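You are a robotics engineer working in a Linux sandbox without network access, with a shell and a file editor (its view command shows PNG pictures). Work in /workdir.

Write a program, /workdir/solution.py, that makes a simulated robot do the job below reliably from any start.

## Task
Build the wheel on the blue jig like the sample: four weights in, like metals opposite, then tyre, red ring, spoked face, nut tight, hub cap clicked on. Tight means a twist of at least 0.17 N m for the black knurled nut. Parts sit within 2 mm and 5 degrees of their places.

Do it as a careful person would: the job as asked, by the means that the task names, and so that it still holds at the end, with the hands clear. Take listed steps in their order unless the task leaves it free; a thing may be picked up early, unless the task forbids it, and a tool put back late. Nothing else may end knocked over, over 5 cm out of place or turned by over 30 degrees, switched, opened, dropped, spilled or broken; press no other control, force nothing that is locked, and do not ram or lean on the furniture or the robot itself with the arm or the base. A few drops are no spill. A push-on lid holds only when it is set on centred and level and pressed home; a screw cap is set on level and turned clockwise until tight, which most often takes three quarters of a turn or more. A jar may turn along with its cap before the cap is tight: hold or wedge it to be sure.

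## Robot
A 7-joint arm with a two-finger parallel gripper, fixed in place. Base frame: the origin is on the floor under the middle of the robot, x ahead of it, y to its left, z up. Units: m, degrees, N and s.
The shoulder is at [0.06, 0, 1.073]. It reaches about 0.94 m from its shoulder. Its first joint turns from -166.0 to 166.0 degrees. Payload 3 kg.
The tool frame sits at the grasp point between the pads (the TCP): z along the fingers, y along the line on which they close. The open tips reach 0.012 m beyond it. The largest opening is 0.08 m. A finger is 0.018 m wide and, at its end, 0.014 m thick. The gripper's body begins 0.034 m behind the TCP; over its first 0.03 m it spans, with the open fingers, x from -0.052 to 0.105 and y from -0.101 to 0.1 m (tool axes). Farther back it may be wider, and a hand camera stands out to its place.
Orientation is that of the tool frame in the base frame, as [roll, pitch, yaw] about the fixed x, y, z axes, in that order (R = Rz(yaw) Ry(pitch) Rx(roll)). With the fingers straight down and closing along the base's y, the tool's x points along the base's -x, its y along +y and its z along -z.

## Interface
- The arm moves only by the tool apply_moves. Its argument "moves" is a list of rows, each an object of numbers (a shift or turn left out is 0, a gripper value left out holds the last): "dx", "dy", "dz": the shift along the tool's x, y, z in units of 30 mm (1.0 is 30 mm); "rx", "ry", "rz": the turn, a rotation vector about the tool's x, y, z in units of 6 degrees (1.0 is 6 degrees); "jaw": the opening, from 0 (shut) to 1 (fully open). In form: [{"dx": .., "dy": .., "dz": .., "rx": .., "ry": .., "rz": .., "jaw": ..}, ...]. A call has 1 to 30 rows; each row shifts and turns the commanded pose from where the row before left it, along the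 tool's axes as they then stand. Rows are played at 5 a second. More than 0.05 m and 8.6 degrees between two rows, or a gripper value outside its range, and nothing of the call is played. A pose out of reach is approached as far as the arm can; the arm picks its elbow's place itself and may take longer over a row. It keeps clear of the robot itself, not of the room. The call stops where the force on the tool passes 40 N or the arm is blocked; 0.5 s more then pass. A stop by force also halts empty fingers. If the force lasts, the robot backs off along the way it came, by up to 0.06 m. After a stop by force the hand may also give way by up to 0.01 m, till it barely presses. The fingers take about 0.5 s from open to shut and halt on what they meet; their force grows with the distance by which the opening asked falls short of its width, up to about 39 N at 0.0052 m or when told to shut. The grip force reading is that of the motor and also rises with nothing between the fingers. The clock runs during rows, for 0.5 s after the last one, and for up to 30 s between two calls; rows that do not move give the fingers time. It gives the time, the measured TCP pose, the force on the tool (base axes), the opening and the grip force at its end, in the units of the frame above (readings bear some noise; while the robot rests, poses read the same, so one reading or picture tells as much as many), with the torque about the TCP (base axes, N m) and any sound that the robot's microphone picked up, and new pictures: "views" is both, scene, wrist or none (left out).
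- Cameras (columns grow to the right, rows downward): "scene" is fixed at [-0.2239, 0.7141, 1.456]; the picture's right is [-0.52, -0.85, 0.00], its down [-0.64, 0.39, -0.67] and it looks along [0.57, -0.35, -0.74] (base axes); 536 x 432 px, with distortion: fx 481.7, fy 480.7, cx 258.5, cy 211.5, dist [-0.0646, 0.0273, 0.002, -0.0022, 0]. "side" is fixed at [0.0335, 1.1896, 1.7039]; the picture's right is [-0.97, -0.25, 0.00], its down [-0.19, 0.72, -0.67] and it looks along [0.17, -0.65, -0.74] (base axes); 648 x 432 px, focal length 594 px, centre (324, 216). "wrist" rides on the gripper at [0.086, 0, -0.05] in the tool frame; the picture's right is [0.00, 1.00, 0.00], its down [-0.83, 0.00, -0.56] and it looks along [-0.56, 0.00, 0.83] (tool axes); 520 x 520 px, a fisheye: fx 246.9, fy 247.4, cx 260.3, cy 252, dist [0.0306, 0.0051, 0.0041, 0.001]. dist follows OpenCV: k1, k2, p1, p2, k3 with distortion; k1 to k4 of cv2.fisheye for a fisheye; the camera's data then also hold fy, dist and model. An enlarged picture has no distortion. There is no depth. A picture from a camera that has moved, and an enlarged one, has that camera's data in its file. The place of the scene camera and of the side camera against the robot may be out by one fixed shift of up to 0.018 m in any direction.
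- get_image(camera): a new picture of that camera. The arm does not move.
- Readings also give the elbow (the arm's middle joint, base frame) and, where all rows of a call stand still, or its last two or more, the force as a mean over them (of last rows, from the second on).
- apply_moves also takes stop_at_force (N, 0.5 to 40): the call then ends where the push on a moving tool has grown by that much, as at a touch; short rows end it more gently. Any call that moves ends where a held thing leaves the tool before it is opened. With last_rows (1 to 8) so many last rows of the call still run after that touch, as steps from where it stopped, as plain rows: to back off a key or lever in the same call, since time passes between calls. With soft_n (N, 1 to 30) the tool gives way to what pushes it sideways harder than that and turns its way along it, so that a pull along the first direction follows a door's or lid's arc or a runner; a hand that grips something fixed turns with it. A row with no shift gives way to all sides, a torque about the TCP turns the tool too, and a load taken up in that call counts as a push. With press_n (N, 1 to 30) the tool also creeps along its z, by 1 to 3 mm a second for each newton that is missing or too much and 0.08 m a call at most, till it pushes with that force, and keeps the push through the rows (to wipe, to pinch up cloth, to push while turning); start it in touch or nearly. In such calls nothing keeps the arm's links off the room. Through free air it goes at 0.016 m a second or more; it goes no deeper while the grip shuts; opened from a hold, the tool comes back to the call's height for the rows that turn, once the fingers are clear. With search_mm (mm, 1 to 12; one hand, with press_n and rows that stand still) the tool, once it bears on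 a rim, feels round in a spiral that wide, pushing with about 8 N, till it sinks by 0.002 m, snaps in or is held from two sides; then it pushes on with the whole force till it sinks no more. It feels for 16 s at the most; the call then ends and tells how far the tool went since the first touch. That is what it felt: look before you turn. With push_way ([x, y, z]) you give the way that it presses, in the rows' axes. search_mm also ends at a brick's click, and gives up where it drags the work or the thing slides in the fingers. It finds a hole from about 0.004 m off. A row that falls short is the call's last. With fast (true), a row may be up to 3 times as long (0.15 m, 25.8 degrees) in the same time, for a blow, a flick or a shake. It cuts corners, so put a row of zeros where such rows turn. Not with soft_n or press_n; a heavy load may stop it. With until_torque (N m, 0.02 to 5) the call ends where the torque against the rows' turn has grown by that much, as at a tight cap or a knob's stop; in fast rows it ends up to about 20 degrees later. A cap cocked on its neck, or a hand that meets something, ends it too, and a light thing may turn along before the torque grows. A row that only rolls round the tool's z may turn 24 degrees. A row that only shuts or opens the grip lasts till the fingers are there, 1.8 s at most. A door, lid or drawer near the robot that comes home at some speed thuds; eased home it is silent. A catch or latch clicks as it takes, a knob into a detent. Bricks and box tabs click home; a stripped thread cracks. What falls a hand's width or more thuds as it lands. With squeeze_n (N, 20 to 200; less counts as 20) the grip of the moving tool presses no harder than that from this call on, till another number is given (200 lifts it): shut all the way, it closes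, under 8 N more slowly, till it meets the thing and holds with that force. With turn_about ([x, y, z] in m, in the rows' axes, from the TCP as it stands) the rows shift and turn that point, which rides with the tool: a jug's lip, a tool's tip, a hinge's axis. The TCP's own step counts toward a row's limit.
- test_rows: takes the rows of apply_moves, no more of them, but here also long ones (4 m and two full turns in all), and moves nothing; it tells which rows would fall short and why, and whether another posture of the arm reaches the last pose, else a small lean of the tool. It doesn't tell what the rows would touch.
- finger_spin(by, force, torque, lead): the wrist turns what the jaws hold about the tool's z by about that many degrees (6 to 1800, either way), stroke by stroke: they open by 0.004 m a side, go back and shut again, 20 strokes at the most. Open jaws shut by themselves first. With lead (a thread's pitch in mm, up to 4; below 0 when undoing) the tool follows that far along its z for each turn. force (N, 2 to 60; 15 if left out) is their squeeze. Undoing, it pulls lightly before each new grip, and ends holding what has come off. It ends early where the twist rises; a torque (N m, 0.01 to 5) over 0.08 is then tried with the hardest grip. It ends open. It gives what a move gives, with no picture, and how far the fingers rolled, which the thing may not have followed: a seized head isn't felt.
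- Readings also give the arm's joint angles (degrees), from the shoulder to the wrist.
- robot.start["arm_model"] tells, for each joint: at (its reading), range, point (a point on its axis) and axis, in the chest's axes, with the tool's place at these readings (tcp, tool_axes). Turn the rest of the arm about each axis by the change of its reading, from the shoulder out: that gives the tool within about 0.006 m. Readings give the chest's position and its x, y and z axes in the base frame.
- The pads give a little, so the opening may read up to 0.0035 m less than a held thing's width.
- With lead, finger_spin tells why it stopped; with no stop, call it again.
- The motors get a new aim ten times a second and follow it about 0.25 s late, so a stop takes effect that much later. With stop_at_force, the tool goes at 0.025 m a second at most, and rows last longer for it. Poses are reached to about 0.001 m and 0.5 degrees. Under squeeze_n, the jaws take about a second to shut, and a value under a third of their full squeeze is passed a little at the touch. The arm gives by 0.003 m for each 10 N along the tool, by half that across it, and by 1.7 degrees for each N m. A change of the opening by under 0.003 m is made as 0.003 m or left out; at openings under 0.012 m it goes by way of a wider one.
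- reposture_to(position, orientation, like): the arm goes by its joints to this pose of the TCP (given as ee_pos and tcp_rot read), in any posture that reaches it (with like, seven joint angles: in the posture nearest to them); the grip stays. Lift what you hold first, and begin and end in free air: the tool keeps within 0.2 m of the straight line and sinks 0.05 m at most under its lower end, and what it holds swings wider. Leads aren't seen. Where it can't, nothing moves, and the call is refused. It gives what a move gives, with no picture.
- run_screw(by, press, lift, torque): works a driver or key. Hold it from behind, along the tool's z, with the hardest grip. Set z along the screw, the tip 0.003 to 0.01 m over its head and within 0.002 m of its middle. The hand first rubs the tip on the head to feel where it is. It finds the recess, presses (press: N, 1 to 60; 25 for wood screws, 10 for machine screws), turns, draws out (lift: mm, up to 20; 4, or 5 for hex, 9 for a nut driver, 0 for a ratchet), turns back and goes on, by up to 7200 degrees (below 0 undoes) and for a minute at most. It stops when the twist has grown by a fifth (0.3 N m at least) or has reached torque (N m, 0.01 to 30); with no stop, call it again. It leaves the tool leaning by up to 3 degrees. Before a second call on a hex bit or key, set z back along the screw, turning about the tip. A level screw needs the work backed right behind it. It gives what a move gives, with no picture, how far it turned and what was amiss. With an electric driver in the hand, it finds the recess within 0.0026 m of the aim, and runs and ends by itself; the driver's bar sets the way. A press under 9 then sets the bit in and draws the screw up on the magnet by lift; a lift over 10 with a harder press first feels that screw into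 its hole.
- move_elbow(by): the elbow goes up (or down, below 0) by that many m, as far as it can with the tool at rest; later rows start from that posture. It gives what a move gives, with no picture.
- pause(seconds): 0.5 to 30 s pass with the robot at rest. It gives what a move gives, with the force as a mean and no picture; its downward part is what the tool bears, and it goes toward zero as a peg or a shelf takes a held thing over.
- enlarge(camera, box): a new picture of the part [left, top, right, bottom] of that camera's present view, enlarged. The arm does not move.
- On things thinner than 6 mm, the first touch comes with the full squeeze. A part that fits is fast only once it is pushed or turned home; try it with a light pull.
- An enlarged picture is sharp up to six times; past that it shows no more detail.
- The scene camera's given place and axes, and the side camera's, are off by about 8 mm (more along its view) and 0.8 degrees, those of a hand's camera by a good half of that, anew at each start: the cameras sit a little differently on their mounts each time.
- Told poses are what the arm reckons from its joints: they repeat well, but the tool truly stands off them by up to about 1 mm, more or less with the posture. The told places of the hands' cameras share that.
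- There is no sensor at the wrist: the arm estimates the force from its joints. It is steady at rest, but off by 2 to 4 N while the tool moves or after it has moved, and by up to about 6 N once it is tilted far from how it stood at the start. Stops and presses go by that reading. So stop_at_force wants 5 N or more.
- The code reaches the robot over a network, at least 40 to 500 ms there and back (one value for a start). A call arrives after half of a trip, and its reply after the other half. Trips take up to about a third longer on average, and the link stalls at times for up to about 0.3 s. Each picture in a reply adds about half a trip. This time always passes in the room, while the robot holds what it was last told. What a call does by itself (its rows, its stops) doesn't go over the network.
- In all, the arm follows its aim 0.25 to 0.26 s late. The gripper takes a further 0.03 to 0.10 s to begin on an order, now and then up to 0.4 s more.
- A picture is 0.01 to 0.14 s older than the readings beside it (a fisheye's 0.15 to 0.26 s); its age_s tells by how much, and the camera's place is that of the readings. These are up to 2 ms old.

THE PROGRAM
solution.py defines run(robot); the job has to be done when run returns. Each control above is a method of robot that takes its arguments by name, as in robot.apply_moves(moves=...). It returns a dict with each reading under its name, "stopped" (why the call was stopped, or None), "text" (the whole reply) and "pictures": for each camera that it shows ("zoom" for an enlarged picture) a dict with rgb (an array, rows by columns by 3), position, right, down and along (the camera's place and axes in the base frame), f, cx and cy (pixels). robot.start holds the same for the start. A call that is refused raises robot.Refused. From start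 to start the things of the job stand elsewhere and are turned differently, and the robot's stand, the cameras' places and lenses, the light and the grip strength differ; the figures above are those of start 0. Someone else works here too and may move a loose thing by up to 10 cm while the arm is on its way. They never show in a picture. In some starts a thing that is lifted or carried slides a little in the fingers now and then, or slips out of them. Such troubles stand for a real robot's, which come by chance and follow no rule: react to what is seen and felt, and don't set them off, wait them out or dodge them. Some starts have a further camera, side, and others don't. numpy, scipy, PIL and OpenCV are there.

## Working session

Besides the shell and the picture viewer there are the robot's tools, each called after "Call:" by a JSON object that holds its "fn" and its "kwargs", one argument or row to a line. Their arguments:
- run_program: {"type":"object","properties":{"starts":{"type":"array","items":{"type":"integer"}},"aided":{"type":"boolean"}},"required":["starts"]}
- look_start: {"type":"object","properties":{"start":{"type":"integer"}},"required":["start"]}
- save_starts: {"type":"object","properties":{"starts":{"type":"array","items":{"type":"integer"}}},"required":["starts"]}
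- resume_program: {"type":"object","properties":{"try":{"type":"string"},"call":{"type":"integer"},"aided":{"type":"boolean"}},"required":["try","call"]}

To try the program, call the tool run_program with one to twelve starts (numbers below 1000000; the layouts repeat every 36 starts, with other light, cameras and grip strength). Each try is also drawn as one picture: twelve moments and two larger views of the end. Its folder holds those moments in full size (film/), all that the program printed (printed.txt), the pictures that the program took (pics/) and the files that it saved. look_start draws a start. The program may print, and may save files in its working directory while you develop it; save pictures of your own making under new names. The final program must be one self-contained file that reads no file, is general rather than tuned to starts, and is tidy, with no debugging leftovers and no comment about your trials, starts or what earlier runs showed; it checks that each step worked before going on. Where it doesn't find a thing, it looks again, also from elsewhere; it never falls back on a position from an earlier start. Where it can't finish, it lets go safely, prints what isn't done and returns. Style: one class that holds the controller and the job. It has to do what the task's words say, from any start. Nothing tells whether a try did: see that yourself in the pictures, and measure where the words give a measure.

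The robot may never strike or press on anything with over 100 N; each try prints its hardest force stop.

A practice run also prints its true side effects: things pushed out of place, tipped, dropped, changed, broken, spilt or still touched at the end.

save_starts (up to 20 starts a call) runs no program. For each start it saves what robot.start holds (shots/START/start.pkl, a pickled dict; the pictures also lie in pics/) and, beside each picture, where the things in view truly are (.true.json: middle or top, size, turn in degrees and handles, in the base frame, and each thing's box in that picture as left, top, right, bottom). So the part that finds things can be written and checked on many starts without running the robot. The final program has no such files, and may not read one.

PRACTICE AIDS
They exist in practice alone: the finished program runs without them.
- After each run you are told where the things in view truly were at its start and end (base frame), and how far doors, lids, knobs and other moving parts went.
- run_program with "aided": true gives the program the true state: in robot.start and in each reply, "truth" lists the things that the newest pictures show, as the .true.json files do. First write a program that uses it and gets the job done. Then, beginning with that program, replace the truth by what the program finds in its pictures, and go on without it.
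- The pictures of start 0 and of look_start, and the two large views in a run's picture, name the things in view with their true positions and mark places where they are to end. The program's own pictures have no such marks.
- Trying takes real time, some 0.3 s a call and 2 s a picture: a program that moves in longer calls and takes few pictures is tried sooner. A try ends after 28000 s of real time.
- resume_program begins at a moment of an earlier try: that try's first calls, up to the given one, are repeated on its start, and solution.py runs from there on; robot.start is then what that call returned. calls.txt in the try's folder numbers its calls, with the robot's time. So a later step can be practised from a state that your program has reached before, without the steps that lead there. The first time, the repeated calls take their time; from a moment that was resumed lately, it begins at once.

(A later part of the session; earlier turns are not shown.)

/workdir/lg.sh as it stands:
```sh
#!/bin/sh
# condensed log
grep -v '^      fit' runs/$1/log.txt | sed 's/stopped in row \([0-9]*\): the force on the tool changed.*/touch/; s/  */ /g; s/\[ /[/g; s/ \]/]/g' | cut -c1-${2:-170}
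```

```bash
cd /workdir && sh lg.sh 050_start155 330 | grep -n 'screw_down' ; sh lg.sh 050_start155 330 | awk '/^V 2[89][0-9] |^V 3[0-3][0-9] /{f=1} f' | sed -n 1,130p | cut -c1-300
```

```text
331:357s c264 > screw_down nut
V 280 1 [0.3938, 0.721, 0.8376] [-179.9, -0.1, 159.3] sw 94 [76.4, 68.8, -24.5, 46.7, 24.7, 68.4, 78.1] []
V 281 12 [0.3935, 0.7208, 0.8366] [-179.9, -0.1, 80.5] sw 375 [58.6, 66.7, 13.6, 48.1, -13.6, 66.3, -191.0] []
V 282 13 [0.3937, 0.7211, 0.8366] [180.0, 0.1, 159.7] sw 95 [76.8, 68.8, -25.1, 47.3, 25.1, 68.0, 77.6] []
V 283 1 [0.3931, 0.7211, 0.8366] [179.9, -0.1, 159.5] sw 94 [76.8, 68.7, -25.0, 47.4, 25.2, 67.9, 77.6] []
V 284 12 [0.3948, 0.7213, 0.8373] [179.8, 0.1, 80.6] sw 375 [59.1, 67.1, 12.8, 47.2, -13.1, 66.8, -191.3] []
V 285 13 [0.3937, 0.7208, 0.8361] [179.9, 0.0, 159.3] sw 94 [77.3, 68.9, -26.2, 47.4, 26.4, 68.1, 77.6] []
V 286 1 [0.3926, 0.7212, 0.8351] [179.9, 0.0, 159.3] sw 94 [77.4, 68.9, -26.2, 47.5, 26.4, 67.9, 77.6] []
V 287 12 [0.394, 0.7217, 0.8358] [-179.9, 0.2, 80.6] sw 375 [59.9, 67.4, 11.2, 46.6, -11.2, 67.0, -191.9] []
V 288 13 [0.3932, 0.7207, 0.8346] [-180.0, -0.2, 159.8] sw 95 [76.5, 68.6, -24.3, 47.5, 24.6, 67.7, 77.5] []
V 289 1 [0.394, 0.7206, 0.8342] [180.0, -0.1, 159.7] sw 95 [76.4, 68.8, -24.2, 47.3, 24.6, 67.8, 77.6] []
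V 290 12 [0.3927, 0.7207, 0.8351] [-179.9, -0.1, 80.6] sw 375 [58.5, 66.8, 13.9, 48.3, -13.8, 66.1, -190.8] []
V 291 13 [0.3942, 0.7207, 0.8352] [-179.7, 0.3, 158.9] sw 94 [76.6, 69.3, -25.0, 46.3, 24.8, 68.6, 78.6] []
V 292 1 [0.3945, 0.7215, 0.8353] [-179.7, 0.3, 159.4] sw 94 [76.3, 69.7, -24.8, 45.5, 24.6, 68.9, 78.3] []
V 293 12 [0.3938, 0.7213, 0.8353] [179.8, -0.1, 80.6] sw 375 [58.6, 67.0, 13.7, 47.9, -13.9, 66.2, -190.8] []
V 294 3 [0.3947, 0.7206, 0.8349] [-179.8, -0.2, 71.3] sw 366 [58.9, 66.6, 12.7, 48.4, -12.5, 65.7, -182.1] []
V 295 1 [0.3947, 0.7206, 0.8348] [-179.8, -0.2, 71.4] sw 366 [58.9, 66.7, 12.7, 48.4, -12.5, 65.8, -182.2] []
V 296 2 [0.3949, 0.7206, 0.835] [179.9, -0.1, 64.3] sw 359 [59.5, 66.8, 11.7, 47.9, -11.9, 66.1, -175.3] []
V 297 1 [0.3949, 0.7206, 0.8349] [179.9, -0.1, 64.4] sw 359 [59.5, 66.8, 11.7, 47.9, -11.9, 66.1, -175.4] []
V 298 3 [0.3947, 0.7201, 0.835] [179.8, 0.1, 55.5] sw 350 [60.0, 66.8, 10.7, 47.8, -10.9, 66.4, -166.8] []
V 299 1 [0.3946, 0.7201, 0.835] [179.8, 0.1, 55.7] sw 351 [60.0, 66.8, 10.7, 47.7, -10.9, 66.4, -167.0] []
V 300 2 [0.3948, 0.7204, 0.8352] [180.0, 0.3, 48.0] sw 343 [60.4, 67.1, 9.9, 47.0, -9.8, 66.9, -159.8] []
V 301 1 [0.3948, 0.7203, 0.8353] [180.0, 0.3, 48.1] sw 343 [60.3, 67.1, 10.0, 47.0, -9.8, 66.9, -159.9] []
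V 302 12 [0.3894, 0.7291, 0.8457] [179.8, 1.3, -119.8] sw 175 [72.0, 66.5, -13.4, 47.4, 13.6, 65.9, 1.1] ['stopped in row 9: the held thing left the tool; the commanded pose is now the measured one']
 c302 {} at [389.4 729.1 845.7] F [2.7, 0.3, 1.7] T [0.17, 0.4, 0.02] w 0.0 18.6 stopped in row 9: the held thing left the tool; the commanded pose is now the measured one 
twists -1 3 3 4 1 -2 -13 20 10 3 25 16 8 n 13
PRINT Trying again: the hand was stopped while it turned the nut
V 303 1 [0.3894, 0.7292, 0.8461] [179.7, 1.3, -119.8] sw 175 [72.0, 66.6, -13.4, 47.2, 13.6, 66.0, 1.0] []
V 304 1 [0.3894, 0.7281, 0.8534] [179.7, 1.3, -119.8] sw 175 [72.1, 65.6, -13.4, 48.0, 13.4, 66.3, 1.0] []
V 305 4 [0.3857, 0.7188, 1.031] [179.7, 1.4, -119.8] sw 175 [70.7, 56.1, -12.7, 38.7, 10.8, 84.6, 2.5] []
V 306 0 [0.2747, 0.4742, 1.0499] [180.0, -0.1, 5.9] sw 300 [64.3, -3.3, 1.3, 125.8, 0.0, 57.5, -120.2] []
451s c306 > fit_part nut
GOAL [0.4 0.7 0.9] (np.float64(-24.87911781524089), np.float64(1.7655625192200634e-31)) 271.44231330054953
V 307 6 [0.4127, 0.7115, 0.9004] [179.9, 0.1, -25.0] sw 271 [63.6, 61.1, -0.1, 47.8, 0.1, 71.3, -91.4] []
GOAL [0.4 0.7 0.9] (np.float64(65.12088218475911), np.float64(29.999999999999993)) 360.0
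V 309 8 [0.3736, 0.6766, 0.8859] [-180.0, -30.1, 65.0] sw 360 [52.8, 39.5, 11.4, 101.5, -26.3, 10.4, -160.6] []
 changed [10. 8. 28.] 0.82
GOAL [0.4 0.7 0.9] (np.float64(-24.87911781524089), np.float64(1.7655625192200634e-31)) 271.44231330054953
V 311 8 [0.4121, 0.712, 0.9007] [179.7, -0.1, -24.8] sw 272 [64.7, 61.5, -2.1, 47.0, 1.8, 71.8, -92.0] []
GOAL [0.4 0.7 0.9] (np.float64(65.12088218475911), np.float64(29.999999999999993)) 360.0
V 313 8 [0.3738, 0.6763, 0.8848] [-180.0, -30.2, 65.2] sw 360 [53.5, 39.5, 10.7, 101.8, -24.7, 9.9, -162.0] []
463s c314 > search 
GOAL [0.4 0.6 0.9] (np.float64(59.170201965284534), np.float64(29.181128236822243)) 360.0
V 315 4 [0.4025, 0.5736, 0.8746] [-179.7, -29.4, 59.1] sw 360 [50.2, 30.4, 5.9, 119.5, -24.5, 1.1, -160.3] []
GOAL [0.3 0.6 0.9] (np.float64(71.17020196528453), np.float64(29.181128236822243)) 360.0
V 316 4 [0.2749, 0.6334, 0.8732] [179.9, -28.9, 70.8] sw 359 [61.3, 30.8, 6.5, 118.5, -29.6, 2.3, -155.4] []
GOAL [0.4 0.6 1.] (np.float64(61.8085047679587), np.float64(14.999999999999998)) 360.0
V 317 4 [0.4082, 0.6478, 0.991] [-180.0, -15.1, 62.2] sw 360 [46.3, 31.2, 18.3, 92.5, -13.3, 43.1, -172.7] []
 sight nut 14 -> [429.4 687.4 754.3] t0 0.1132
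GOAL [0.4 0.7 0.8] (np.float64(-28.191495232041287), np.float64(0.0)) 271.4761654662058
V 319 6 [0.4443, 0.6756, 0.8436] [179.8, 0.0, -28.7] sw 271 [58.6, 59.3, 2.9, 59.6, -2.9, 61.4, -89.8] []
V 320 3 [0.4442, 0.6742, 0.84] [-179.8, 0.1, -27.8] sw 272 [59.9, 58.7, 0.7, 61.2, -0.6, 59.9, -91.6] []
GOAL [0.4 0.6 0.8] (np.float64(61.808504767958716), np.float64(29.999999999999996)) 360.0
V 322 1 [0.4439, 0.674, 0.8432] [-179.7, 0.1, -27.8] sw 272 [59.9, 58.4, 0.7, 61.3, -0.6, 60.0, -91.6] []
V 323 6 [0.4041, 0.6407, 0.8463] [179.6, -29.9, 62.2] sw 360 [49.0, 42.0, 10.2, 103.7, -35.9, 6.0, -152.5] []
V 324 3 [0.4038, 0.642, 0.8359] [-179.7, -30.2, 61.4] sw 360 [49.5, 43.4, 9.4, 103.1, -36.1, 4.8, -151.6] []
GOAL [0.3 0.6 1.] (np.float64(66.45564135212304), np.float64(14.999999999999996)) 360.0
V 326 4 [0.3425, 0.6505, 0.9912] [179.9, -15.0, 66.4] sw 360 [41.8, 28.3, 28.0, 99.4, -19.3, 41.5, -168.2] []
 sight nut 14 -> [357.3 690.8 750.] t0 0.0579
GOAL [0.4 0.7 0.9] (np.float64(-23.544358647876958), np.float64(0.0)) 271.5298011534037
V 328 8 [0.3776, 0.678, 0.8537] [179.8, 0.3, -23.6] sw 272 [57.2, 51.5, 10.9, 73.0, -9.9, 56.6, -86.9] []
GOAL [0.3 0.6 0.8] (np.float64(66.45564135212302), np.float64(29.999999999999993)) 360.0
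V 330 8 [0.3392, 0.6418, 0.8252] [-180.0, -30.1, 66.4] sw 360 [51.5, 42.0, 10.1, 107.0, -51.4, 2.7, -138.4] []
GOAL [0.4 0.8 1.] (np.float64(65.62860751702816), np.float64(14.999999999999998)) 360.0
V 332 1 [0.3397, 0.6414, 0.8442] [180.0, -30.0, 66.4] sw 360 [49.0, 39.7, 13.1, 108.2, -50.3, 4.7, -140.2] []
V 333 5 [0.4014, 0.7569, 0.9911] [179.8, -15.0, 65.6] sw 360 [49.8, 56.1, 30.8, 53.7, -29.0, 61.1, -169.5] []
 sight nut 14 -> [420.4 789.5 750.] t0 0.0693
GOAL [0.4 0.7 0.8] (np.float64(-24.371392482971842), np.float64(0.0)) 271.31638786791814
V 335 8 [0.4087, 0.7231, 0.8437] [179.7, -0.1, -24.0] sw 272 [57.7, 72.3, 17.6, 37.2, -17.7, 72.4, -87.2] []
GOAL [0.4 0.7 0.8] (np.float64(65.62860751702816), np.float64(29.999999999999996)) 360.0
V 337 8 [0.3988, 0.7484, 0.8464] [-180.0, -30.3, 65.6] sw 360 [45.7, 59.5, 25.3, 75.6, -44.8, 22.2, -154.0] []
GOAL [0.3 0.8 1.] (np.float64(71.52280358456419), np.float64(15.000000000000002)) 360.0
V 339 4 [0.3286, 0.804, 0.9901] [-180.0, -15.0, 71.4] sw 360 [58.9, 65.1, 34.5, 37.7, -33.3, 68.0, -171.6] []
 sight nut 14 -> [360.7 884.6 754.1] t0 0.1125
GOAL [0.3 0.8 0.8] (np.float64(-18.4771964154358), np.float64(1.7655625192200634e-31)) 271.2397310417626
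V 341 8 [0.3308, 0.7547, 0.8401] [-179.9, 0.3, -18.5] sw 271 [61.0, 71.9, 23.1, 39.9, -22.9, 71.1, -85.1] []
GOAL [0.3 0.8 0.9] (np.float64(71.5228035845642), np.float64(29.999999999999996)) 360.0
V 343 8 [0.3377, 0.8304, 0.855] [179.6, -29.9, 71.5] sw 360 [56.2, 72.4, 29.8, 50.4, -41.4, 34.5, -163.5] []
GOAL [0.4 0.3 1.] (np.float64(43.170201965284555), np.float64(14.999999999999998)) 360.0
V 345 9 [0.4049, 0.3225, 0.9894] [-180.0, -15.2, 43.4] sw 360 [1.4, -15.6, 43.7, 149.4, 21.9, 28.3, -196.1] []
GOAL [0.5 0.4 1.] (np.float64(43.170201965284555), np.float64(14.999999999999998)) 360.0
V 346 4 [0.5197, 0.4306, 0.9889] [-179.9, -14.5, 43.2] sw 360 [1.3, 17.8, 43.2, 118.2, -20.2, 35.5, -166.6] []
GOAL [0.6 0.5 1.] (np.float64(43.170201965284555), np.float64(14.999999999999998)) 360.0
V 347 5 [0.6363, 0.5406, 0.9906] [179.9, -15.0, 43.3] sw 360 [19.5, 46.3, 34.7, 73.4, -30.3, 53.6, -165.9] []
GOAL [0.5 0.7 1.] (np.float64(58.17020196528454), np.float64(14.999999999999998)) 360.0
V 348 5 [0.4769, 0.6717, 0.9903] [-179.9, -15.0, 57.9] sw 360 [32.5, 47.6, 38.1, 72.8, -33.5, 54.6, -164.2] []
GOAL [0.4 0.5 1.] (np.float64(58.17020196528454), np.float64(14.999999999999998)) 360.0
V 349 5 [0.3923, 0.535, 0.9892] [179.9, -15.4, 58.3] sw 360 [10.6, 19.5, 49.2, 118.5, -25.0, 35.2, -163.3] []
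GOAL [0.3 0.4 1.] (np.float64(58.17020196528454), np.float64(14.999999999999998)) 360.0
V 350 4 [0.3079, 0.399, 0.9914] [179.9, -14.8, 58.3] sw 360 [14.9, -16.8, 45.3, 149.4, 23.2, 29.5, -196.8] []
GOAL [0.2 0.4 1.] (np.float64(73.17020196528455), np.float64(14.999999999999998)) 360.0
V 351 4 [0.1964, 0.4504, 0.9897] [180.0, -15.3, 72.9] sw 360 [24.9, -18.0, 50.7, 149.4, 27.3, 29.3, -199.3] []
GOAL [0.2 0.6 1.] (np.float64(73.17020196528455), np.float64(14.999999999999998)) 360.0
V 352 4 [0.2421, 0.603, 0.9895] [-179.7, -14.7, 73.1] sw 360 [25.0, 20.0, 50.0, 117.9, -24.7, 36.4, -163.5] []
GOAL [0.3 0.8 1.] (np.float64(73.17020196528455), np.float64(14.999999999999998)) 360.0
V 353 5 [0.2883, 0.7568, 0.9909] [179.9, -15.0, 73.3] sw 360 [46.7, 48.1, 39.6, 72.8, -35.0, 55.0, -163.9] []
GOAL [0.1 0.8 1.] (np.float64(88.17020196528453), np.float64(14.999999999999998)) 360.0
V 354 5 [0.0845, 0.7887, 0.9889] [-179.9, -15.0, 88.3] sw 360 [59.5, 49.2, 43.0, 73.3, -38.0, 55.5, -162.6] []
GOAL [0.1 0.6 1.] (np.float64(88.17020196528453), np.float64(14.999999999999998)) 360.0
V 355 4 [0.0806, 0.6299, 0.9898] [-179.9, -15.0, 88.2] sw 360 [36.0, 21.7, 54.3, 117.8, -28.8, 36.9, -160.9] []
GOAL [0.1 0.5 1.] (np.float64(88.17020196528453), np.float64(14.999999999999998)) 360.0
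V 356 5 [0.0745, 0.4692, 0.99] [179.8, -15.0, 88.4] sw 360 [37.7, -19.1, 53.0, 149.2, 29.0, 30.4, -200.8] []
GOAL [-0. 0.5 1.] (np.float64(103.17020196528456), np.float64(15.000000000000002)) 360.0
V 357 4 [-0.0473, 0.4584, 0.9904] [-179.9, -15.1, 102.8] sw 360 [54.3, -18.2, 51.3, 149.1, 27.7, 29.8, -199.4] []
GOAL [-0.1 0.6 1.] (np.float64(103.17020196528456), np.float64(15.000000000000002)) 360.0
V 358 4 [-0.0836, 0.6134, 0.9896] [179.9, -14.9, 103.3] sw 360 [54.2, 20.2, 50.8, 118.0, -26.0, 36.3, -162.7] []
GOAL [-0.1 0.8 1.] (np.float64(103.17020196528456), np.float64(15.000000000000002)) 360.0
V 359 5 [-0.1196, 0.77, 0.9898] [179.9, -14.9, 103.3] sw 360 [76.1, 48.7, 40.7, 72.5, -35.9, 55.5, -163.7] []
GOAL [0.4 0.6 1.] (np.float64(61.71535944662056), np.float64(14.999999999999998)) 360.0
V 360 9 [0.4089, 0.6474, 0.9901] [-179.7, -15.1, 61.7] sw 360 [34.4, 34.4, 32.9, 92.1, -24.7, 44.9, -166.1] []
 sight nut 14 -> [429. 686.9 750.] t0 0.1019
GOAL [0.4 0.7 0.8] (np.float64(-28.284640553379425), np.float64(3.531125038440127e-31)) 271.47269589252335
V 362 6 [0.4466, 0.6749, 0.8426] [179.7, -0.3, -28.8] sw 271 [52.1, 60.6, 14.1, 58.7, -14.2, 62.5, -85.3] []
V 363 3 [0.4466, 0.6758, 0.8405] [-179.9, 0.2, -28.2] sw 272 [51.8, 60.6, 14.5, 59.2, -14.1, 61.6, -86.1] []
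GOAL [0.4 0.6 0.8] (np.float64(61.71535944662056), np.float64(29.999999999999996)) 360.0
V 365 1 [0.4464, 0.6759, 0.8434] [-179.9, 0.2, -28.2] sw 272 [51.7, 60.3, 14.5, 59.2, -14.0, 61.8, -86.1] []
V 366 6 [0.4048, 0.6419, 0.8502] [179.8, -30.1, 62.3] sw 360 [41.4, 43.3, 18.0, 101.9, -48.9, 9.2, -144.1] []
V 367 3 [0.4063, 0.6425, 0.8361] [-180.0, -30.0, 61.5] sw 360 [42.8, 45.0, 16.2, 100.8, -49.7, 8.3, -142.4] []
GOAL [0.3 0.7 1.] (np.float64(68.51792117747526), np.float64(14.999999999999996)) 360.0
V 369 5 [0.3437, 0.7207, 0.9911] [-179.6, -15.1, 68.3] sw 360 [40.9, 44.0, 38.1, 79.0, -32.0, 51.8, -164.0] []
 sight nut 14 -> [360.6 752.4 753.8] t0 0.09803
GOAL [0.4 0.7 0.8] (np.float64(-21.482078822524745), np.float64(0.0)) 271.40497110139773
V 371 8 [0.373, 0.7392, 0.8432] [179.9, -0.2, -21.6] sw 271 [59.6, 72.4, 19.9, 37.7, -20.2, 72.2, -86.2] []
GOAL [0.3 0.7 0.9] (np.float64(68.51792117747526), np.float64(29.999999999999996)) 360.0
V 373 8 [0.3407, 0.7137, 0.8569] [-179.9, -30.3, 68.6] sw 360 [43.7, 49.9, 26.0, 92.0, -52.3, 16.6, -145.2] []
GOAL [0.3 0.6 1.] (np.float64(66.4850299596665), np.float64(14.999999999999996)) 360.0
V 375 4 [0.3426, 0.6501, 0.9914] [179.9, -14.9, 66.6] sw 360 [30.0, 32.7, 42.5, 98.6, -30.8, 44.4, -161.7] []
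 sight nut 14 -> [352.8 695.9 750.] t0 0.06387
GOAL [0.4 0.7 0.9] (np.float64(-23.51497004033349), np.float64(1.7655625192200634e-31)) 271.53066885029705
V 377 8 [0.3775, 0.678, 0.8539] [179.6, 0.0, -23.7] sw 271 [49.8, 53.5, 21.9, 72.4, -20.7, 58.4, -81.7] []
GOAL [0.3 0.6 0.8] (np.float64(66.4850299596665), np.float64(29.999999999999996)) 360.0
```

```bash
cd /workdir && ls runs/050_start155 | grep -v '^f[0-9]' | head -30; ls runs/050_start155/film; ls runs/050_start155/pics | tail -150 | head -40; sed -n '295,306p' runs/050_start155/calls.txt | cut -c1-400
```

```text
calls.txt
ch058.pkl
ch094.pkl
ch156.pkl
ch219.pkl
ch280.pkl
ch342.pkl
film
film.png
log.txt
pics
printed.txt
solution.py
survey.pkl
00_0s.png
01_56s.png
02_111s.png
03_160s.png
04_248s.png
05_379s.png
06_598s.png
07_789s.png
08_984s.png
09_1152s.png
10_1425s.png
11_1704s.png
859_wrist.json
859_wrist.png
860_zoom.json
860_zoom.png
863_wrist.json
863_wrist.png
864_zoom.json
864_zoom.png
868_zoom.json
868_zoom.png
869_wrist.json
869_wrist.png
870_zoom.json
870_zoom.png
871_wrist.json
871_wrist.png
872_zoom.json
872_zoom.png
874_zoom.json
874_zoom.png
875_wrist.json
875_wrist.png
876_zoom.json
876_zoom.png
877_wrist.json
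877_wrist.png
878_zoom.json
878_zoom.png
879_wrist.json
879_wrist.png
880_wrist.json
880_wrist.png
881_wrist.json
881_wrist.png
882_wrist.json
882_wrist.png
883_wrist.json
883_wrist.png
884_wrist.json
884_wrist.png
295 434.7 s apply_moves
296 436.2 s apply_moves
297 437.6 s apply_moves
298 438.9 s apply_moves
299 440.3 s apply_moves
300 443.4 s apply_moves
301 444.5 s apply_moves
302 445.3 s apply_moves
303 447.0 s apply_moves
304 450.6 s reposture_to
305 452.8 s apply_moves
306 453.0 s enlarge
```

```bash
cd /workdir && grep -h '^twists' runs/04[0-9]_*/log.txt runs/050*/log.txt | head -100
```

```text
twists -13 -1 -7 -5 -18 -9 2 2 12 16 20 3 11 22 -2 n 15
twists 1 7 -1 -1 0 8 -2 17 10 n 9
twists 1 7 -1 -1 0 8 -2 17 10 2 10 24 24 21 -10 n 15
twists 13 -7 4 3 0 1 0 18 19 12 11 18 16 11 -10 n 27
twists -1 3 4 7 -2 -3 9 17 28 5 33 19 3 8 -1 n 15
twists 2 -2 0 2 8 10 0 30 27 1 5 31 34 n 13
twists 27 1 5 31 34 12 -26 -12 18 18 22 11 9 33 20 n 23
twists -12 18 18 22 11 9 33 20 24 1 -3 19 35 14 -4 n 30
twists 7 -1 1 -2 9 -4 -7 2 0 10 4 10 23 20 0 n 15
twists 9 -2 16 11 16 20 -2 -7 0 18 9 7 11 24 -1 n 30
twists -7 14 8 -6 -17 -6 -4 31 15 10 25 50 23 33 -1 n 15
twists 4 -12 -1 -2 -1 0 -2 5 12 11 6 10 33 16 0 n 15
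twists 0 -1 0 4 5 4 5 31 22 7 0 28 35 31 -19 n 15
twists -1 3 3 4 1 -2 -13 20 10 3 25 16 8 n 13
```

View /workdir/runs/050_start155/film.png

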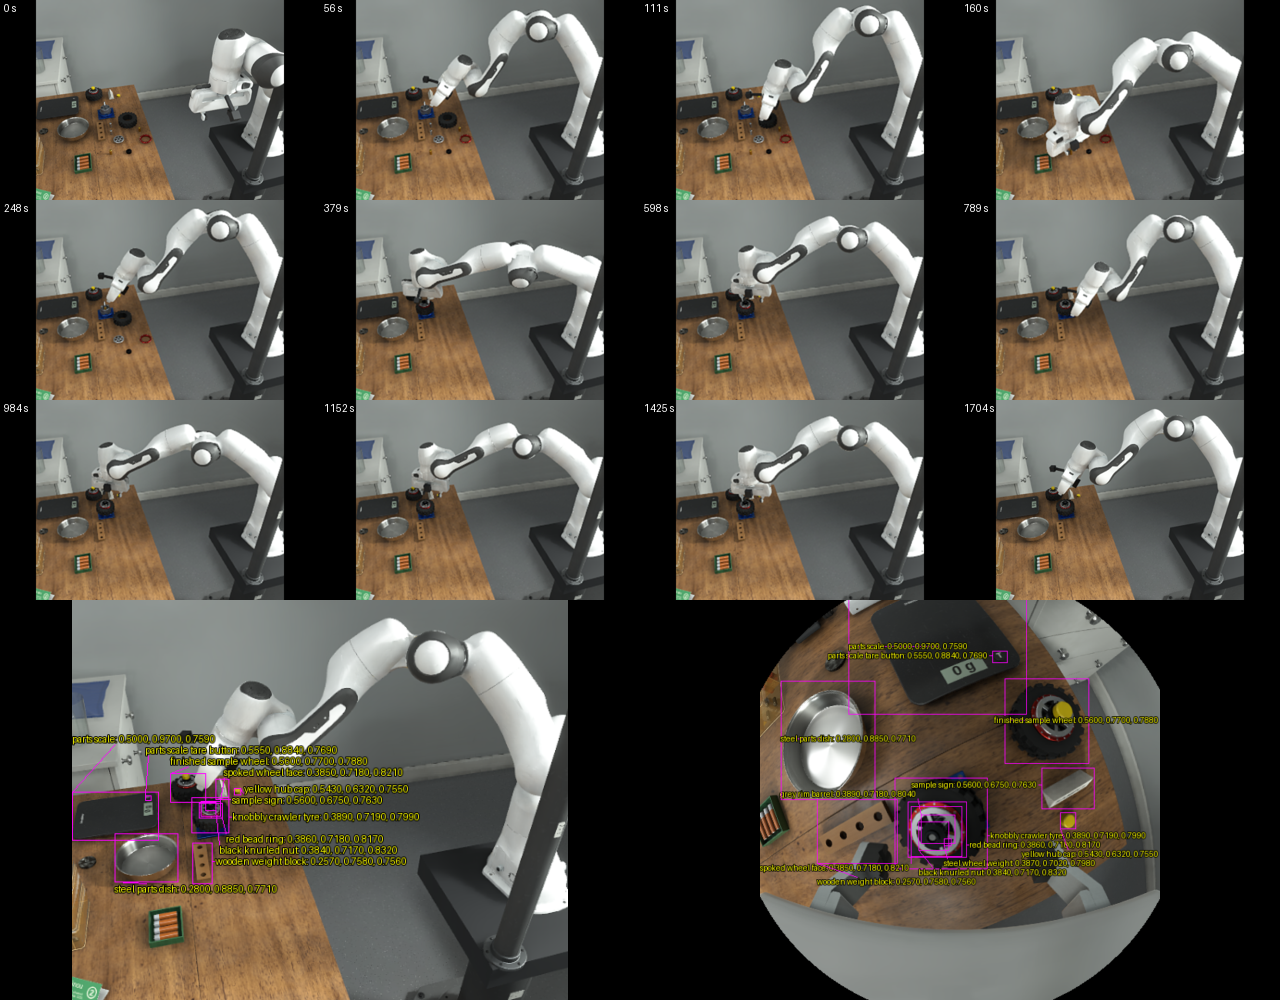

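```bash
cd /workdir && ls runs/050_start155/pics | grep png | awk -F_ '$1>=255 && $1<=315' | tr '\n' ' '; cat runs/050_start155/printed.txt | tail -30 | cut -c1-250; sh lg.sh 050_start155 300 | sed -n '325,345p' | cut -c1-220
```

```text
257_zoom.png 261_wrist.png 262_zoom.png 263_wrist.png 264_zoom.png 267_zoom.png 273_zoom.png 274_zoom.png 278_zoom.png 281_wrist.png 282_zoom.png 283_wrist.png 284_zoom.png 288_zoom.png 293_zoom.png 294_zoom.png 298_zoom.png Trying again: the arm didn't get where it was sent
Trying again: the tyre slipped out of the fingers
Trying again: the hand was stopped while it turned the nut
Trying again: the nut wasn't found
Trying again: the nut wasn't found
Trying again: the nut wasn't found
Trying again: the nut wasn't found
Giving up: the nut wasn't found
Not done: nut, hub cap
V 256 11 [0.3946, 0.7208, 0.8632] [-179.7, 0.1, -11.8] sw 283 [65.4, 63.4, -0.6, 49.1, 0.7, 67.3, -103.3] []
V 259 1 [0.3936, 0.7209, 0.8554] [-178.4, -0.3, -12.2] sw 283 [65.5, 62.1, -0.6, 53.1, 0.6, 63.2, -102.9] []
V 260 1 [0.3949, 0.7205, 0.8499] [-178.4, -0.3, -12.2] sw 283 [65.3, 62.6, -0.5, 52.8, 0.6, 62.9, -102.9] []
V 261 1 [0.3946, 0.7202, 0.8445] [-178.4, -0.3, -12.3] sw 283 [65.3, 63.0, -0.5, 53.0, 0.6, 62.5, -102.9] []
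V 263 1 [0.3936, 0.72, 0.844] [-178.4, -0.3, -12.3] sw 283 [65.4, 63.0, -0.5, 53.2, 0.5, 62.3, -102.8] []
V 264 1 [0.394, 0.7203, 0.8737] [-178.4, -0.3, -12.3] sw 283 [65.2, 60.3, -0.2, 53.4, 0.3, 64.6, -102.7] []
357s c264 > screw_down nut
stroke 36 lean 0 swings 375 95
GOAL [0.4 0.7 0.8] (np.float64(80.0), np.float64(0.0)) 374.82979803471545
V 265 6 [0.3934, 0.7208, 0.8634] [179.8, 0.2, 80.1] sw 375 [58.3, 64.5, 14.5, 48.2, -14.3, 68.7, -190.2] []
V 266 3 [0.3939, 0.7211, 0.8428] [-179.7, 0.1, 80.0] sw 375 [58.2, 66.8, 14.6, 47.2, -14.2, 67.6, -190.4] []
V 267 13 [0.3942, 0.7205, 0.8419] [179.8, 0.2, 159.6] sw 94 [76.6, 67.7, -24.2, 48.2, 24.0, 67.7, 77.8] []
V 268 1 [0.3937, 0.7216, 0.8412] [179.8, 0.2, 160.1] sw 95 [76.5, 68.0, -24.1, 47.6, 23.9, 67.9, 77.5] []
V 269 12 [0.3934, 0.7205, 0.841] [-179.8, 0.1, 80.7] sw 376 [58.4, 66.6, 14.1, 47.7, -13.9, 67.1, -191.1] []
V 270 13 [0.3941, 0.7209, 0.8405] [179.8, 0.1, 159.1] sw 94 [76.6, 68.1, -24.5, 47.7, 24.4, 67.8, 78.2] []
V 271 1 [0.3939, 0.7211, 0.8406] [179.8, 0.1, 159.2] sw 94 [76.6, 68.1, -24.4, 47.7, 24.4, 67.9, 78.2] []
V 272 12 [0.3928, 0.7214, 0.8401] [-180.0, 0.1, 80.8] sw 376 [59.3, 66.6, 12.4, 47.6, -12.4, 66.9, -191.5] []
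V 273 13 [0.3945, 0.7209, 0.8398] [-179.9, 0.2, 159.3] sw 94 [77.1, 68.8, -26.0, 46.9, 25.8, 68.7, 77.7] []
V 274 1 [0.3946, 0.7209, 0.8398] [-179.8, -0.3, 159.4] sw 94 [76.8, 68.9, -25.6, 46.6, 26.0, 68.9, 77.5] []
V 275 12 [0.3934, 0.7212, 0.8391] [179.7, -0.3, 80.4] sw 375 [59.2, 66.0, 12.3, 48.9, -12.5, 65.8, -190.9] []
V 276 13 [0.3939, 0.7209, 0.8386] [-179.9, 0.0, 159.3] sw 94 [76.1, 68.5, -23.6, 47.0, 23.6, 68.3, 78.4] []
```

```bash
cd /workdir && cat src/x_exp.py src/z_exp.py | cut -c1-220; ls runs | wc -l; grep -l 'until_torque' runs/*/solution.py | sed 's/_start.*//' | sort | uniq -c | head -30; grep -l 'finger_spin' runs/*/solution.py | head
```

```text
import numpy as np
OUT = open('log.txt', 'w')
def run(robot):
    def show(tag, r):
        t = r.get('truth', [])
        t = t['things'] if isinstance(t, dict) else t
        g = {x['name'].split()[-1]: x for x in t if x['name'] in ('black knurled nut', 'spoked wheel face', 'grey rim barrel')}
        print(tag, r['tcp_rot'][2], 'Tz', r['torque'][2], 'w', r['grip_width'], {k: v.get('yaw') for k, v in g.items()}, r.get('heard', ''), file=OUT, flush=True)
        return g
    r = robot.apply_moves(moves=[{'jaw': 0}], views='wrist'); g = show('shut', r)
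    r = robot.apply_moves(moves=[{'rz': 2}] * 4 + [{}] * 2, views='wrist'); show('', r)
    for i in range(20):
        r = robot.apply_moves(moves=[{'rz': 0.5}] * 2 + [{}] * 1, views='wrist'); show(i, r)
    r = robot.apply_moves(moves=[{'jaw': 0.4}], views='wrist'); show('open', r)
    r = robot.apply_moves(moves=[{'rz': -4}] * 4, views='wrist'); show('back', r)
    for tq in (0.2, 0.3, 0.5):
        r = robot.finger_spin(by=90, force=40, torque=tq, lead=1.25); print(r['text'][-700:], file=OUT)
        r = robot.get_image(camera='wrist'); r = robot.apply_moves(moves=[{}], views='wrist'); show('spin %s' % tq, r)


import functools, pickle, traceback, time
np.set_printoptions(precision=1, suppress=True, linewidth=200)
LOG = open('log.txt', 'w'); FITS = []; CUR = []
def log(*a):
    print(*a, file=LOG, flush=True)
_fit = fit_pose
def fit_pose(view, group, guesses, spread, reach, is_screen):
    pose, q = _fit(view, group, guesses, spread, reach, is_screen)
    b = CUR[0]; n = len(FITS); FITS.append(0)
    p, w = visible_edges(view, group, pose, is_screen)
    im = view.picture['rgb'][..., ::-1].copy()
    if len(p):
        px, nn = edge_pixels(view, pose, p, w); o, s = snap(slopes(view.picture['rgb'], 1.0), px, nn, 1.5)
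        for u, oo, ss in zip(px, o, s):
            cv2.circle(im, tuple(np.int32(u * 16)), 16, (0, 255, 0) if ss > 0.4 and abs(oo) < 1.2 else (255, 0, 255), -1, cv2.LINE_AA, 4)
    cv2.imwrite(f'f{n:03d}.jpg', im, [cv2.IMWRITE_JPEG_QUALITY, 85])
    d = compose(inverse(guesses[0]), pose)
    log(f'      fit {n} q={q:.2f} n={len(p)} d', d.at / MM, turn_between(np.eye(3), d.axes))
    pic = dict(view.picture, rgb=cv2.imencode('.png', view.picture['rgb'])[1])
    pickle.dump(dict(pic=pic, cam=tuple(view[1:]), group=[(s.height, tuple(p)) for s, p in group], guesses=[tuple(g) for g in guesses], spread=spread, reach=reach,
                     tool=tuple(b.tool), opening=b.reading['grip_width'], pose=tuple(pose), q=q), open(f'f{n:03d}.pkl', 'wb'))
    return pose, q
def brief(x):
    if isinstance(x, SimpleNamespace) and hasattr(x, 'key'): return x.key
    if isinstance(x, SimpleNamespace) and hasattr(x, 'grip'):
        t = compose(x.start, x.grip); g = compose(x.goal, x.grip)
        return f'cost {x.cost:.1f} lean {yaw_and_lean(t.axes)[1]:.0f} grip {x.grip.at / MM} swings {swing(t.at, yaw_and_lean(t.axes)[0]):.0f} {swing(g.at, yaw_and_lean(g.axes)[0]):.0f}'
    if isinstance(x, Pose): return str(x.at / MM)
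    if isinstance(x, tuple): return ' '.join(brief(v) for v in x)
    if isinstance(x, (float, np.floating)): return f'{x:.4g}'
    if isinstance(x, (list, np.ndarray)): return ''
    return str(x)[:40]
def wrap(name, pre):
    f = getattr(WheelBuilder, name)
    @functools.wraps(f)
    def g(self, *a, **k):
        if pre: log(f"{self.reading['clock']:.0f}s c{self.robot.n} > {name}", brief(a))
        r = f(self, *a, **k)
        if not pre or r is not None: log(f'   {name}', '' if pre else brief(a), '->', brief(r))
        return r
    setattr(WheelBuilder, name, g)
for n in 'fit_part take set_aside put_down insert screw_down search press let_go'.split():
    if hasattr(WheelBuilder, n): wrap(n, True)
for n in 'plan sight'.split(): wrap(n, False)
class Spy:
    def __init__(s, r): s.r = r; s.n = 0; s.start = r.start; s.Refused = r.Refused
    def __getattr__(s, name):
        def call(**k):
            s.n += 1; r = getattr(s.r, name)(**k)
            if name != 'enlarge':
                heard = [l for l in r['text'].split('\n') if l.startswith(('heard', 'search', 'felt'))]
                opts = {a: b for a, b in k.items() if a in ('press_n', 'until_torque') or a == 'stop_at_force' and b > 7}
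                if r['stopped'] or heard or opts or VERBOSE:
                    log(f"      c{s.n} {opts} at", np.array(r['ee_pos']) / MM, 'F', r['ft_force'], 'T', r['torque'], 'w', r['grip_width'], (r['stopped'] or '')[:110], heard or '', r['tcp_rot'] if VERBOSE or 'until_torque
            return r
        return call
VERBOSE = False
def run(robot):
    b = WheelBuilder(Spy(robot)); CUR.append(b)
    try: b.build()
    except Exception: traceback.print_exc(file=LOG); print(traceback.format_exc()[-400:])
    log('mount', b.mount, 'wheel', b.wheel and b.wheel.at / MM, 'cpu', time.process_time()); LOG.flush()

def nut_angle(b):
    b.play([], rest=1, views='wrist')
    t = b.reading['truth']; t = t['things'] if isinstance(t, dict) else t
    g = {x['name'].split()[-1]: x for x in t}
    return (g['nut']['yaw'] - g['barrel']['yaw']) % 360, g['barrel']['yaw'], g['barrel']['centre'][2]
def run(robot):
    robot.start.setdefault('pictures', {})
    b = WheelBuilder.__new__(WheelBuilder); b.robot = Spy(robot); b.reading = robot.start; b.holding = None; CUR.append(b)
    c = np.array([0.396, 0.6700, 0.7655]); c[:2] = b.tool.at[:2]
    def tool(spin, tip=1.5, lean=0, h=54.4):
        return compose(upright(c + h * MM * UP, bearing(c) + spin), Pose(np.array([0, 0, tip * MM - lowest_edge(lean)[2]]), hand_axes(0, lean)))
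    def T(n):
        out = []
        for _ in range(n):
            b.reading = b.robot.pause(seconds=0.5); out.append(b.reading['torque'][2])
        return out
    b.play([tool(370)], jaw=0.0315)
    b.set_jaw(0); b.play([tool(s) for s in range(350, 249, -20)], pace=2.5); b.set_jaw(0.0315); b.play([tool(s) for s in (310, 370)], pace=3)
    log('start', nut_angle(b))
    for s in range(360, 249, -10):
        b.set_jaw(0); b.play([tool(s)]); t = b.reading['torque'][2]; w = b.reading['grip_width']
        b.robot_w = b.set_jaw(0.029); o = b.reading['torque'][2]
        a = nut_angle(b)
        log(s, t, o, b.reading['torque'][2], 'diff', round(t - (o + b.reading['torque'][2]) / 2, 3), a, w)
119
      2 runs/012
      2 runs/013
      4 runs/014
      2 runs/017
      2 runs/018
      1 runs/019
      1 runs/020
      4 runs/021
      3 runs/023
      3 runs/024
      1 runs/026
      3 runs/027
      3 runs/028
      6 runs/029
      6 runs/030
      8 runs/034
      7 runs/035
      1 runs/037
      8 runs/038
      2 runs/039
      3 runs/040
      1 runs/041
      1 runs/043
      1 runs/044
      1 runs/045
      1 runs/048
      8 runs/049
      2 runs/050
runs/008_start4/solution.py
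runs/016_start4/solution.py
runs/031_start132/solution.py
runs/032_start132/solution.py
```

```bash
cd /workdir && for d in runs/040_start143 runs/049_start143 runs/050_start143; do echo == $d; sh lg.sh ${d#runs/} 260 | grep -A14 'screw_down' | grep -v '^V\|^GOAL' | head -30; done; grep -l 'stopped while it turned' runs/*/printed.txt
```

```text
== runs/040_start143
412s c238 > screw_down nut
stroke 36 lean 0 swings 370 90
 c265 {} at [719.2 157.4 835.9] F [-4.0, -0.7, 8.8] T [-0.21, -0.18, -0.01] w 0.0239 40.3 
 c268 {} at [720.5 160.6 833.9] F [1.0, 1.2, 0.7] T [-0.23, 0.04, 0.05] w 0.0238 39.7 stopped in row 1: the force on the tool passed its limit at 40 N (the readings are from after the stop); the c 
twists 1 7 -1 -1 0 8 -2 17 10 n 9
PRINT Trying again: the hand was stopped while it turned the nut
505s c272 > fit_part nut
FOUND nut [-1. 0.1 -1.9] t1.1 f78 TRUE [-1.4 0.1 61.5] t0 err [0.5 -0. -2.1]
511s c276 > screw_down nut
stroke 36 lean 0 swings 370 90
 screw_down -> True
twists 1 7 -1 -1 0 8 -2 17 10 2 10 24 24 21 -10 n 15
FOUND nut [-0.9 0.5 -2.3] t0.4 f80 TRUE [-1.4 0.1 61.5] t0 err [0.6 0.4 -2.4]
549s c296 > fit_part cap
 plan cap -> cost 2 w 20 held 4.5 lean 0>0 roll 0 sw 299>301 tilt 0>0
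 sight cap 8 -> [507.4 229.8 750.] t0 0.8692
 c309 {'stop_at_force': 25} at [719.4 158. 847.2] F [-11.0, -2.2, 21.9] T [-0.15, 0.0, 0.07] w 0.0188 40.2 ['heard: snap'] snap
FOUND cap [-1. -0. -1.9] t0.2 f86 TRUE [-1.7 -0.2 71.1] t0 err [0.7 0.2 -3.]
PRINT The wheel is built.
mount [5.7 0.1 4.7 0.1 -0.2 -0.1] wheel [719.7 159.2 764.9] cpu 49.51974548
== runs/049_start143
430s c247 > screw_down nut
stroke 36 lean 0 swings 370 90
 c271 {} at [718.7 159.7 836.1] F [-2.6, 4.0, 11.9] T [0.01, -0.39, 0.38] w 0.0237 40.3 
 c274 {} at [719.1 157.8 835.7] F [-1.6, 3.2, 9.9] T [-0.14, -0.32, 0.21] w 0.0239 39.9 
 c285 {} at [718.5 154.2 834.8] F [0.0, 1.2, 1.6] T [-0.15, -0.02, 0.07] w 0.0235 40.1 stopped in row 7: the force on the tool passed its limit at 40 N (the readings are from after the stop); the c 
twists 2 -2 0 2 8 10 0 30 27 1 5 31 34 n 13
PRINT Trying again: the hand was stopped while it turned the nut
539s c289 > fit_part nut
FOUND nut [0.3 -0.4 0.1] t0.4 f94 TRUE [-1. 0.6 61.4] t0 err [1.3 -1. 0.]
546s c293 > screw_down nut
stroke 36 lean 0 swings 370 90
 c298 {} at [720.2 159.4 835.1] F [-0.3, 2.0, 1.0] T [-0.37, -0.15, -0.03] w 0.0319 0.1 stopped in row 7: the force on the tool passed its limit at 40 N (the readings are from after the stop); the c 
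 c318 {} at [710.2 145.2 839.4] F [-2.0, -2.9, 3.3] T [-0.11, 0.05, -0.01] w 0.0 30.5 stopped in row 9: the force on the tool passed its limit at 48 N (the readings are from after the stop); the c 
twists 27 1 5 31 34 12 -26 -12 18 18 22 11 9 33 20 n 23
PRINT Trying again: the hand was stopped while it turned the nut
611s c322 > fit_part nut
FOUND nut [0.4 -0.3 0.1] t0.6 f98 TRUE [-2. 0.6 61.4] t0 err [2.4 -1. 0.]
618s c326 > screw_down nut
stroke 36 lean 0 swings 370 90
 screw_down -> True
twists -12 18 18 22 11 9 33 20 24 1 -3 19 35 14 -4 n 30
FOUND nut [0.4 -0.3 0.1] t0.8 f102 TRUE [-1. 0.6 61.4] t0 err [1.4 -1. 0.]
666s c349 > fit_part cap
 plan cap -> cost 2 w 20 held 4.5 lean 0>0 roll 0 sw 301>301 tilt 0>0
 sight cap 8 -> [507.4 230.1 750.] t0 0.8557
 c362 {'stop_at_force': 25} at [719.7 157.9 847.] F [-8.9, -0.9, 20.9] T [-0.26, 0.17, 0.15] w 0.0188 39.2 ['heard: snap'] snap
FOUND cap [0.3 -0.5 0.1] t0.3 f110 TRUE [-1. -0.2 70.8] t0 err [1.3 -0.3 -0.7]
PRINT The wheel is built.
mount [5.6 0.1 4.8 0.1 -0.2 -0.1] wheel [719. 159.2 765.2] cpu 66.447141891
== runs/050_start143
433s c248 > screw_down nut
stroke 36 lean 0 swings 370 90
--
 screw_down -> True
twists 0 -1 0 4 5 4 5 31 22 7 0 28 35 31 -19 n 15
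FOUND nut [0.5 -0.2 -0.] t0.5 f93 TRUE [-2.1 0.3 61.1] t0 err [2.6 -0.5 0.3]
557s c296 > fit_part cap
 plan cap -> cost 2 w 20 held 4.5 lean 0>0 roll 0 sw 301>301 tilt 0>0
 sight cap 8 -> [507.6 229.9 750.] t0 0.8577
runs/040_start143/printed.txt
runs/049_start143/printed.txt
runs/050_start155/printed.txt
```

```bash
cd /workdir && for d in runs/008_start4 runs/016_start4 runs/031_start132 runs/032_start132; do echo == $d; cat $d/log.txt 2>/dev/null| cut -c1-330 | head -60; done 2>&1 | head -170
```

```text
== runs/008_start4
== runs/016_start4
shut 72.1 Tz 0.02 w 0.0241 {'face': -20.0, 'nut': -19.0, 'barrel': -4.0} 
 23.6 Tz 0.13 w 0.0241 {'face': -22.0, 'nut': -68.0, 'barrel': -5.0} 
0 17.8 Tz 0.08 w 0.0241 {'face': -22.0, 'nut': -73.0, 'barrel': -5.0} 
1 11.8 Tz 0.15 w 0.0241 {'face': -22.0, 'nut': -79.0, 'barrel': -5.0} 
2 6.1 Tz 0.17 w 0.0241 {'face': -22.0, 'nut': -85.0, 'barrel': -6.0} 
3 0.1 Tz 0.2 w 0.0241 {'face': -23.0, 'nut': -90.0, 'barrel': -6.0} 
4 -5.8 Tz 0.16 w 0.0239 {'face': -23.0, 'nut': -90.0, 'barrel': -6.0} 
5 -12.0 Tz 0.05 w 0.0237 {'face': -23.0, 'nut': -90.0, 'barrel': -5.0} 
6 -17.8 Tz 0.11 w 0.0237 {'face': -23.0, 'nut': -92.0, 'barrel': -6.0} 
7 -23.8 Tz 0.18 w 0.0237 {'face': -24.0, 'nut': -98.0, 'barrel': -6.0} 
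8 -30.1 Tz 0.3 w 0.0237 {'face': -24.0, 'nut': -104.0, 'barrel': -6.0} 
9 -35.8 Tz 0.2 w 0.0237 {'face': -24.0, 'nut': -109.0, 'barrel': -6.0} 
10 -41.8 Tz 0.31 w 0.0237 {'face': -25.0, 'nut': -115.0, 'barrel': -6.0} 
11 -47.7 Tz 0.26 w 0.0237 {'face': -25.0, 'nut': -120.0, 'barrel': -7.0} 
12 -53.6 Tz 0.29 w 0.0237 {'face': -26.0, 'nut': -125.0, 'barrel': -7.0} 
13 -59.7 Tz 0.24 w 0.0237 {'face': -26.0, 'nut': -131.0, 'barrel': -7.0} 
14 -65.7 Tz 0.36 w 0.0237 {'face': -27.0, 'nut': -135.0, 'barrel': -7.0} 
15 -71.6 Tz 0.25 w 0.0239 {'face': -27.0, 'nut': -135.0, 'barrel': -7.0} 
16 -77.9 Tz 0.19 w 0.0239 {'face': -26.0, 'nut': -135.0, 'barrel': -6.0} 
17 -84.0 Tz 0.12 w 0.0237 {'face': -26.0, 'nut': -135.0, 'barrel': -6.0} 
18 -89.9 Tz 0.22 w 0.0237 {'face': -26.0, 'nut': -135.0, 'barrel': -6.0} 
19 -95.6 Tz 0.38 w 0.0237 {'face': -27.0, 'nut': -137.0, 'barrel': -7.0} 
open -96.1 Tz 0.16 w 0.0316 {'face': -25.0, 'nut': -135.0, 'barrel': -5.0} 
back 0.3 Tz 0.04 w 0.0316 {'face': -25.0, 'nut': -135.0, 'barrel': -5.0} 
clock: 446.6
ee_pos: [0.3946, 0.6204, 0.8356]
tcp_rot: [179.9, 0.1, -5.8]
ft_force: [0.2, -1.0, -2.3]
mean force: [0.27, -1.13, -2.23]
torque: [0.14, 0.03, 0.04]
grip_width: 0.0368
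grip_force: 0.0
joint angles: [78.0, 46.3, -20.1, 88.1, 19.2, 49.1, -123.2]
elbow: [0.146, 0.2699, 1.2349]
chest position: [0.0, 0.0001, 1.0731]
chest axes: [[1.0, 0.0, 0.0], [0.0, 1.0, 0.0], [0.0, 0.0, 1.0]]
fingers rolled: 2.0
strokes: 2
stopped: the twist at the wrist rose to the torque asked for
spin 0.2 -5.8 Tz 0.04 w 0.0368 {'face': -23.0, 'nut': -133.0, 'barrel': -3.0} 
clock: 463.3
ee_pos: [0.3943, 0.6202, 0.8359]
tcp_rot: [179.9, 0.1, -34.9]
ft_force: [0.1, -1.8, 1.4]
mean force: [0.06, -1.76, 1.41]
torque: [0.26, 0.14, 0.02]
grip_width: 0.0377
grip_force: 0.1
joint angles: [78.8, 46.4, -21.0, 88.2, 20.2, 49.3, -94.7]
elbow: [0.144, 0.2711, 1.2348]
chest position: [0.0, 0.0001, 1.0731]
chest axes: [[1.0, 0.0, 0.0], [0.0, 1.0, 0.0], [0.0, 0.0, 1.0]]
fingers rolled: 49.0
strokes: 2
stopped: the twist at the wrist rose to the torque asked for
spin 0.3 -34.9 Tz 0.02 w 0.0377 {'face': -26.0, 'nut': -136.0, 'barrel': -5.0} 
clock: 473.3
ee_pos: [0.3945, 0.6199, 0.8356]
tcp_rot: [180.0, -0.2, -124.8]
ft_force: [1.4, -1.9, 0.3]
== runs/031_start132
== runs/032_start132
```

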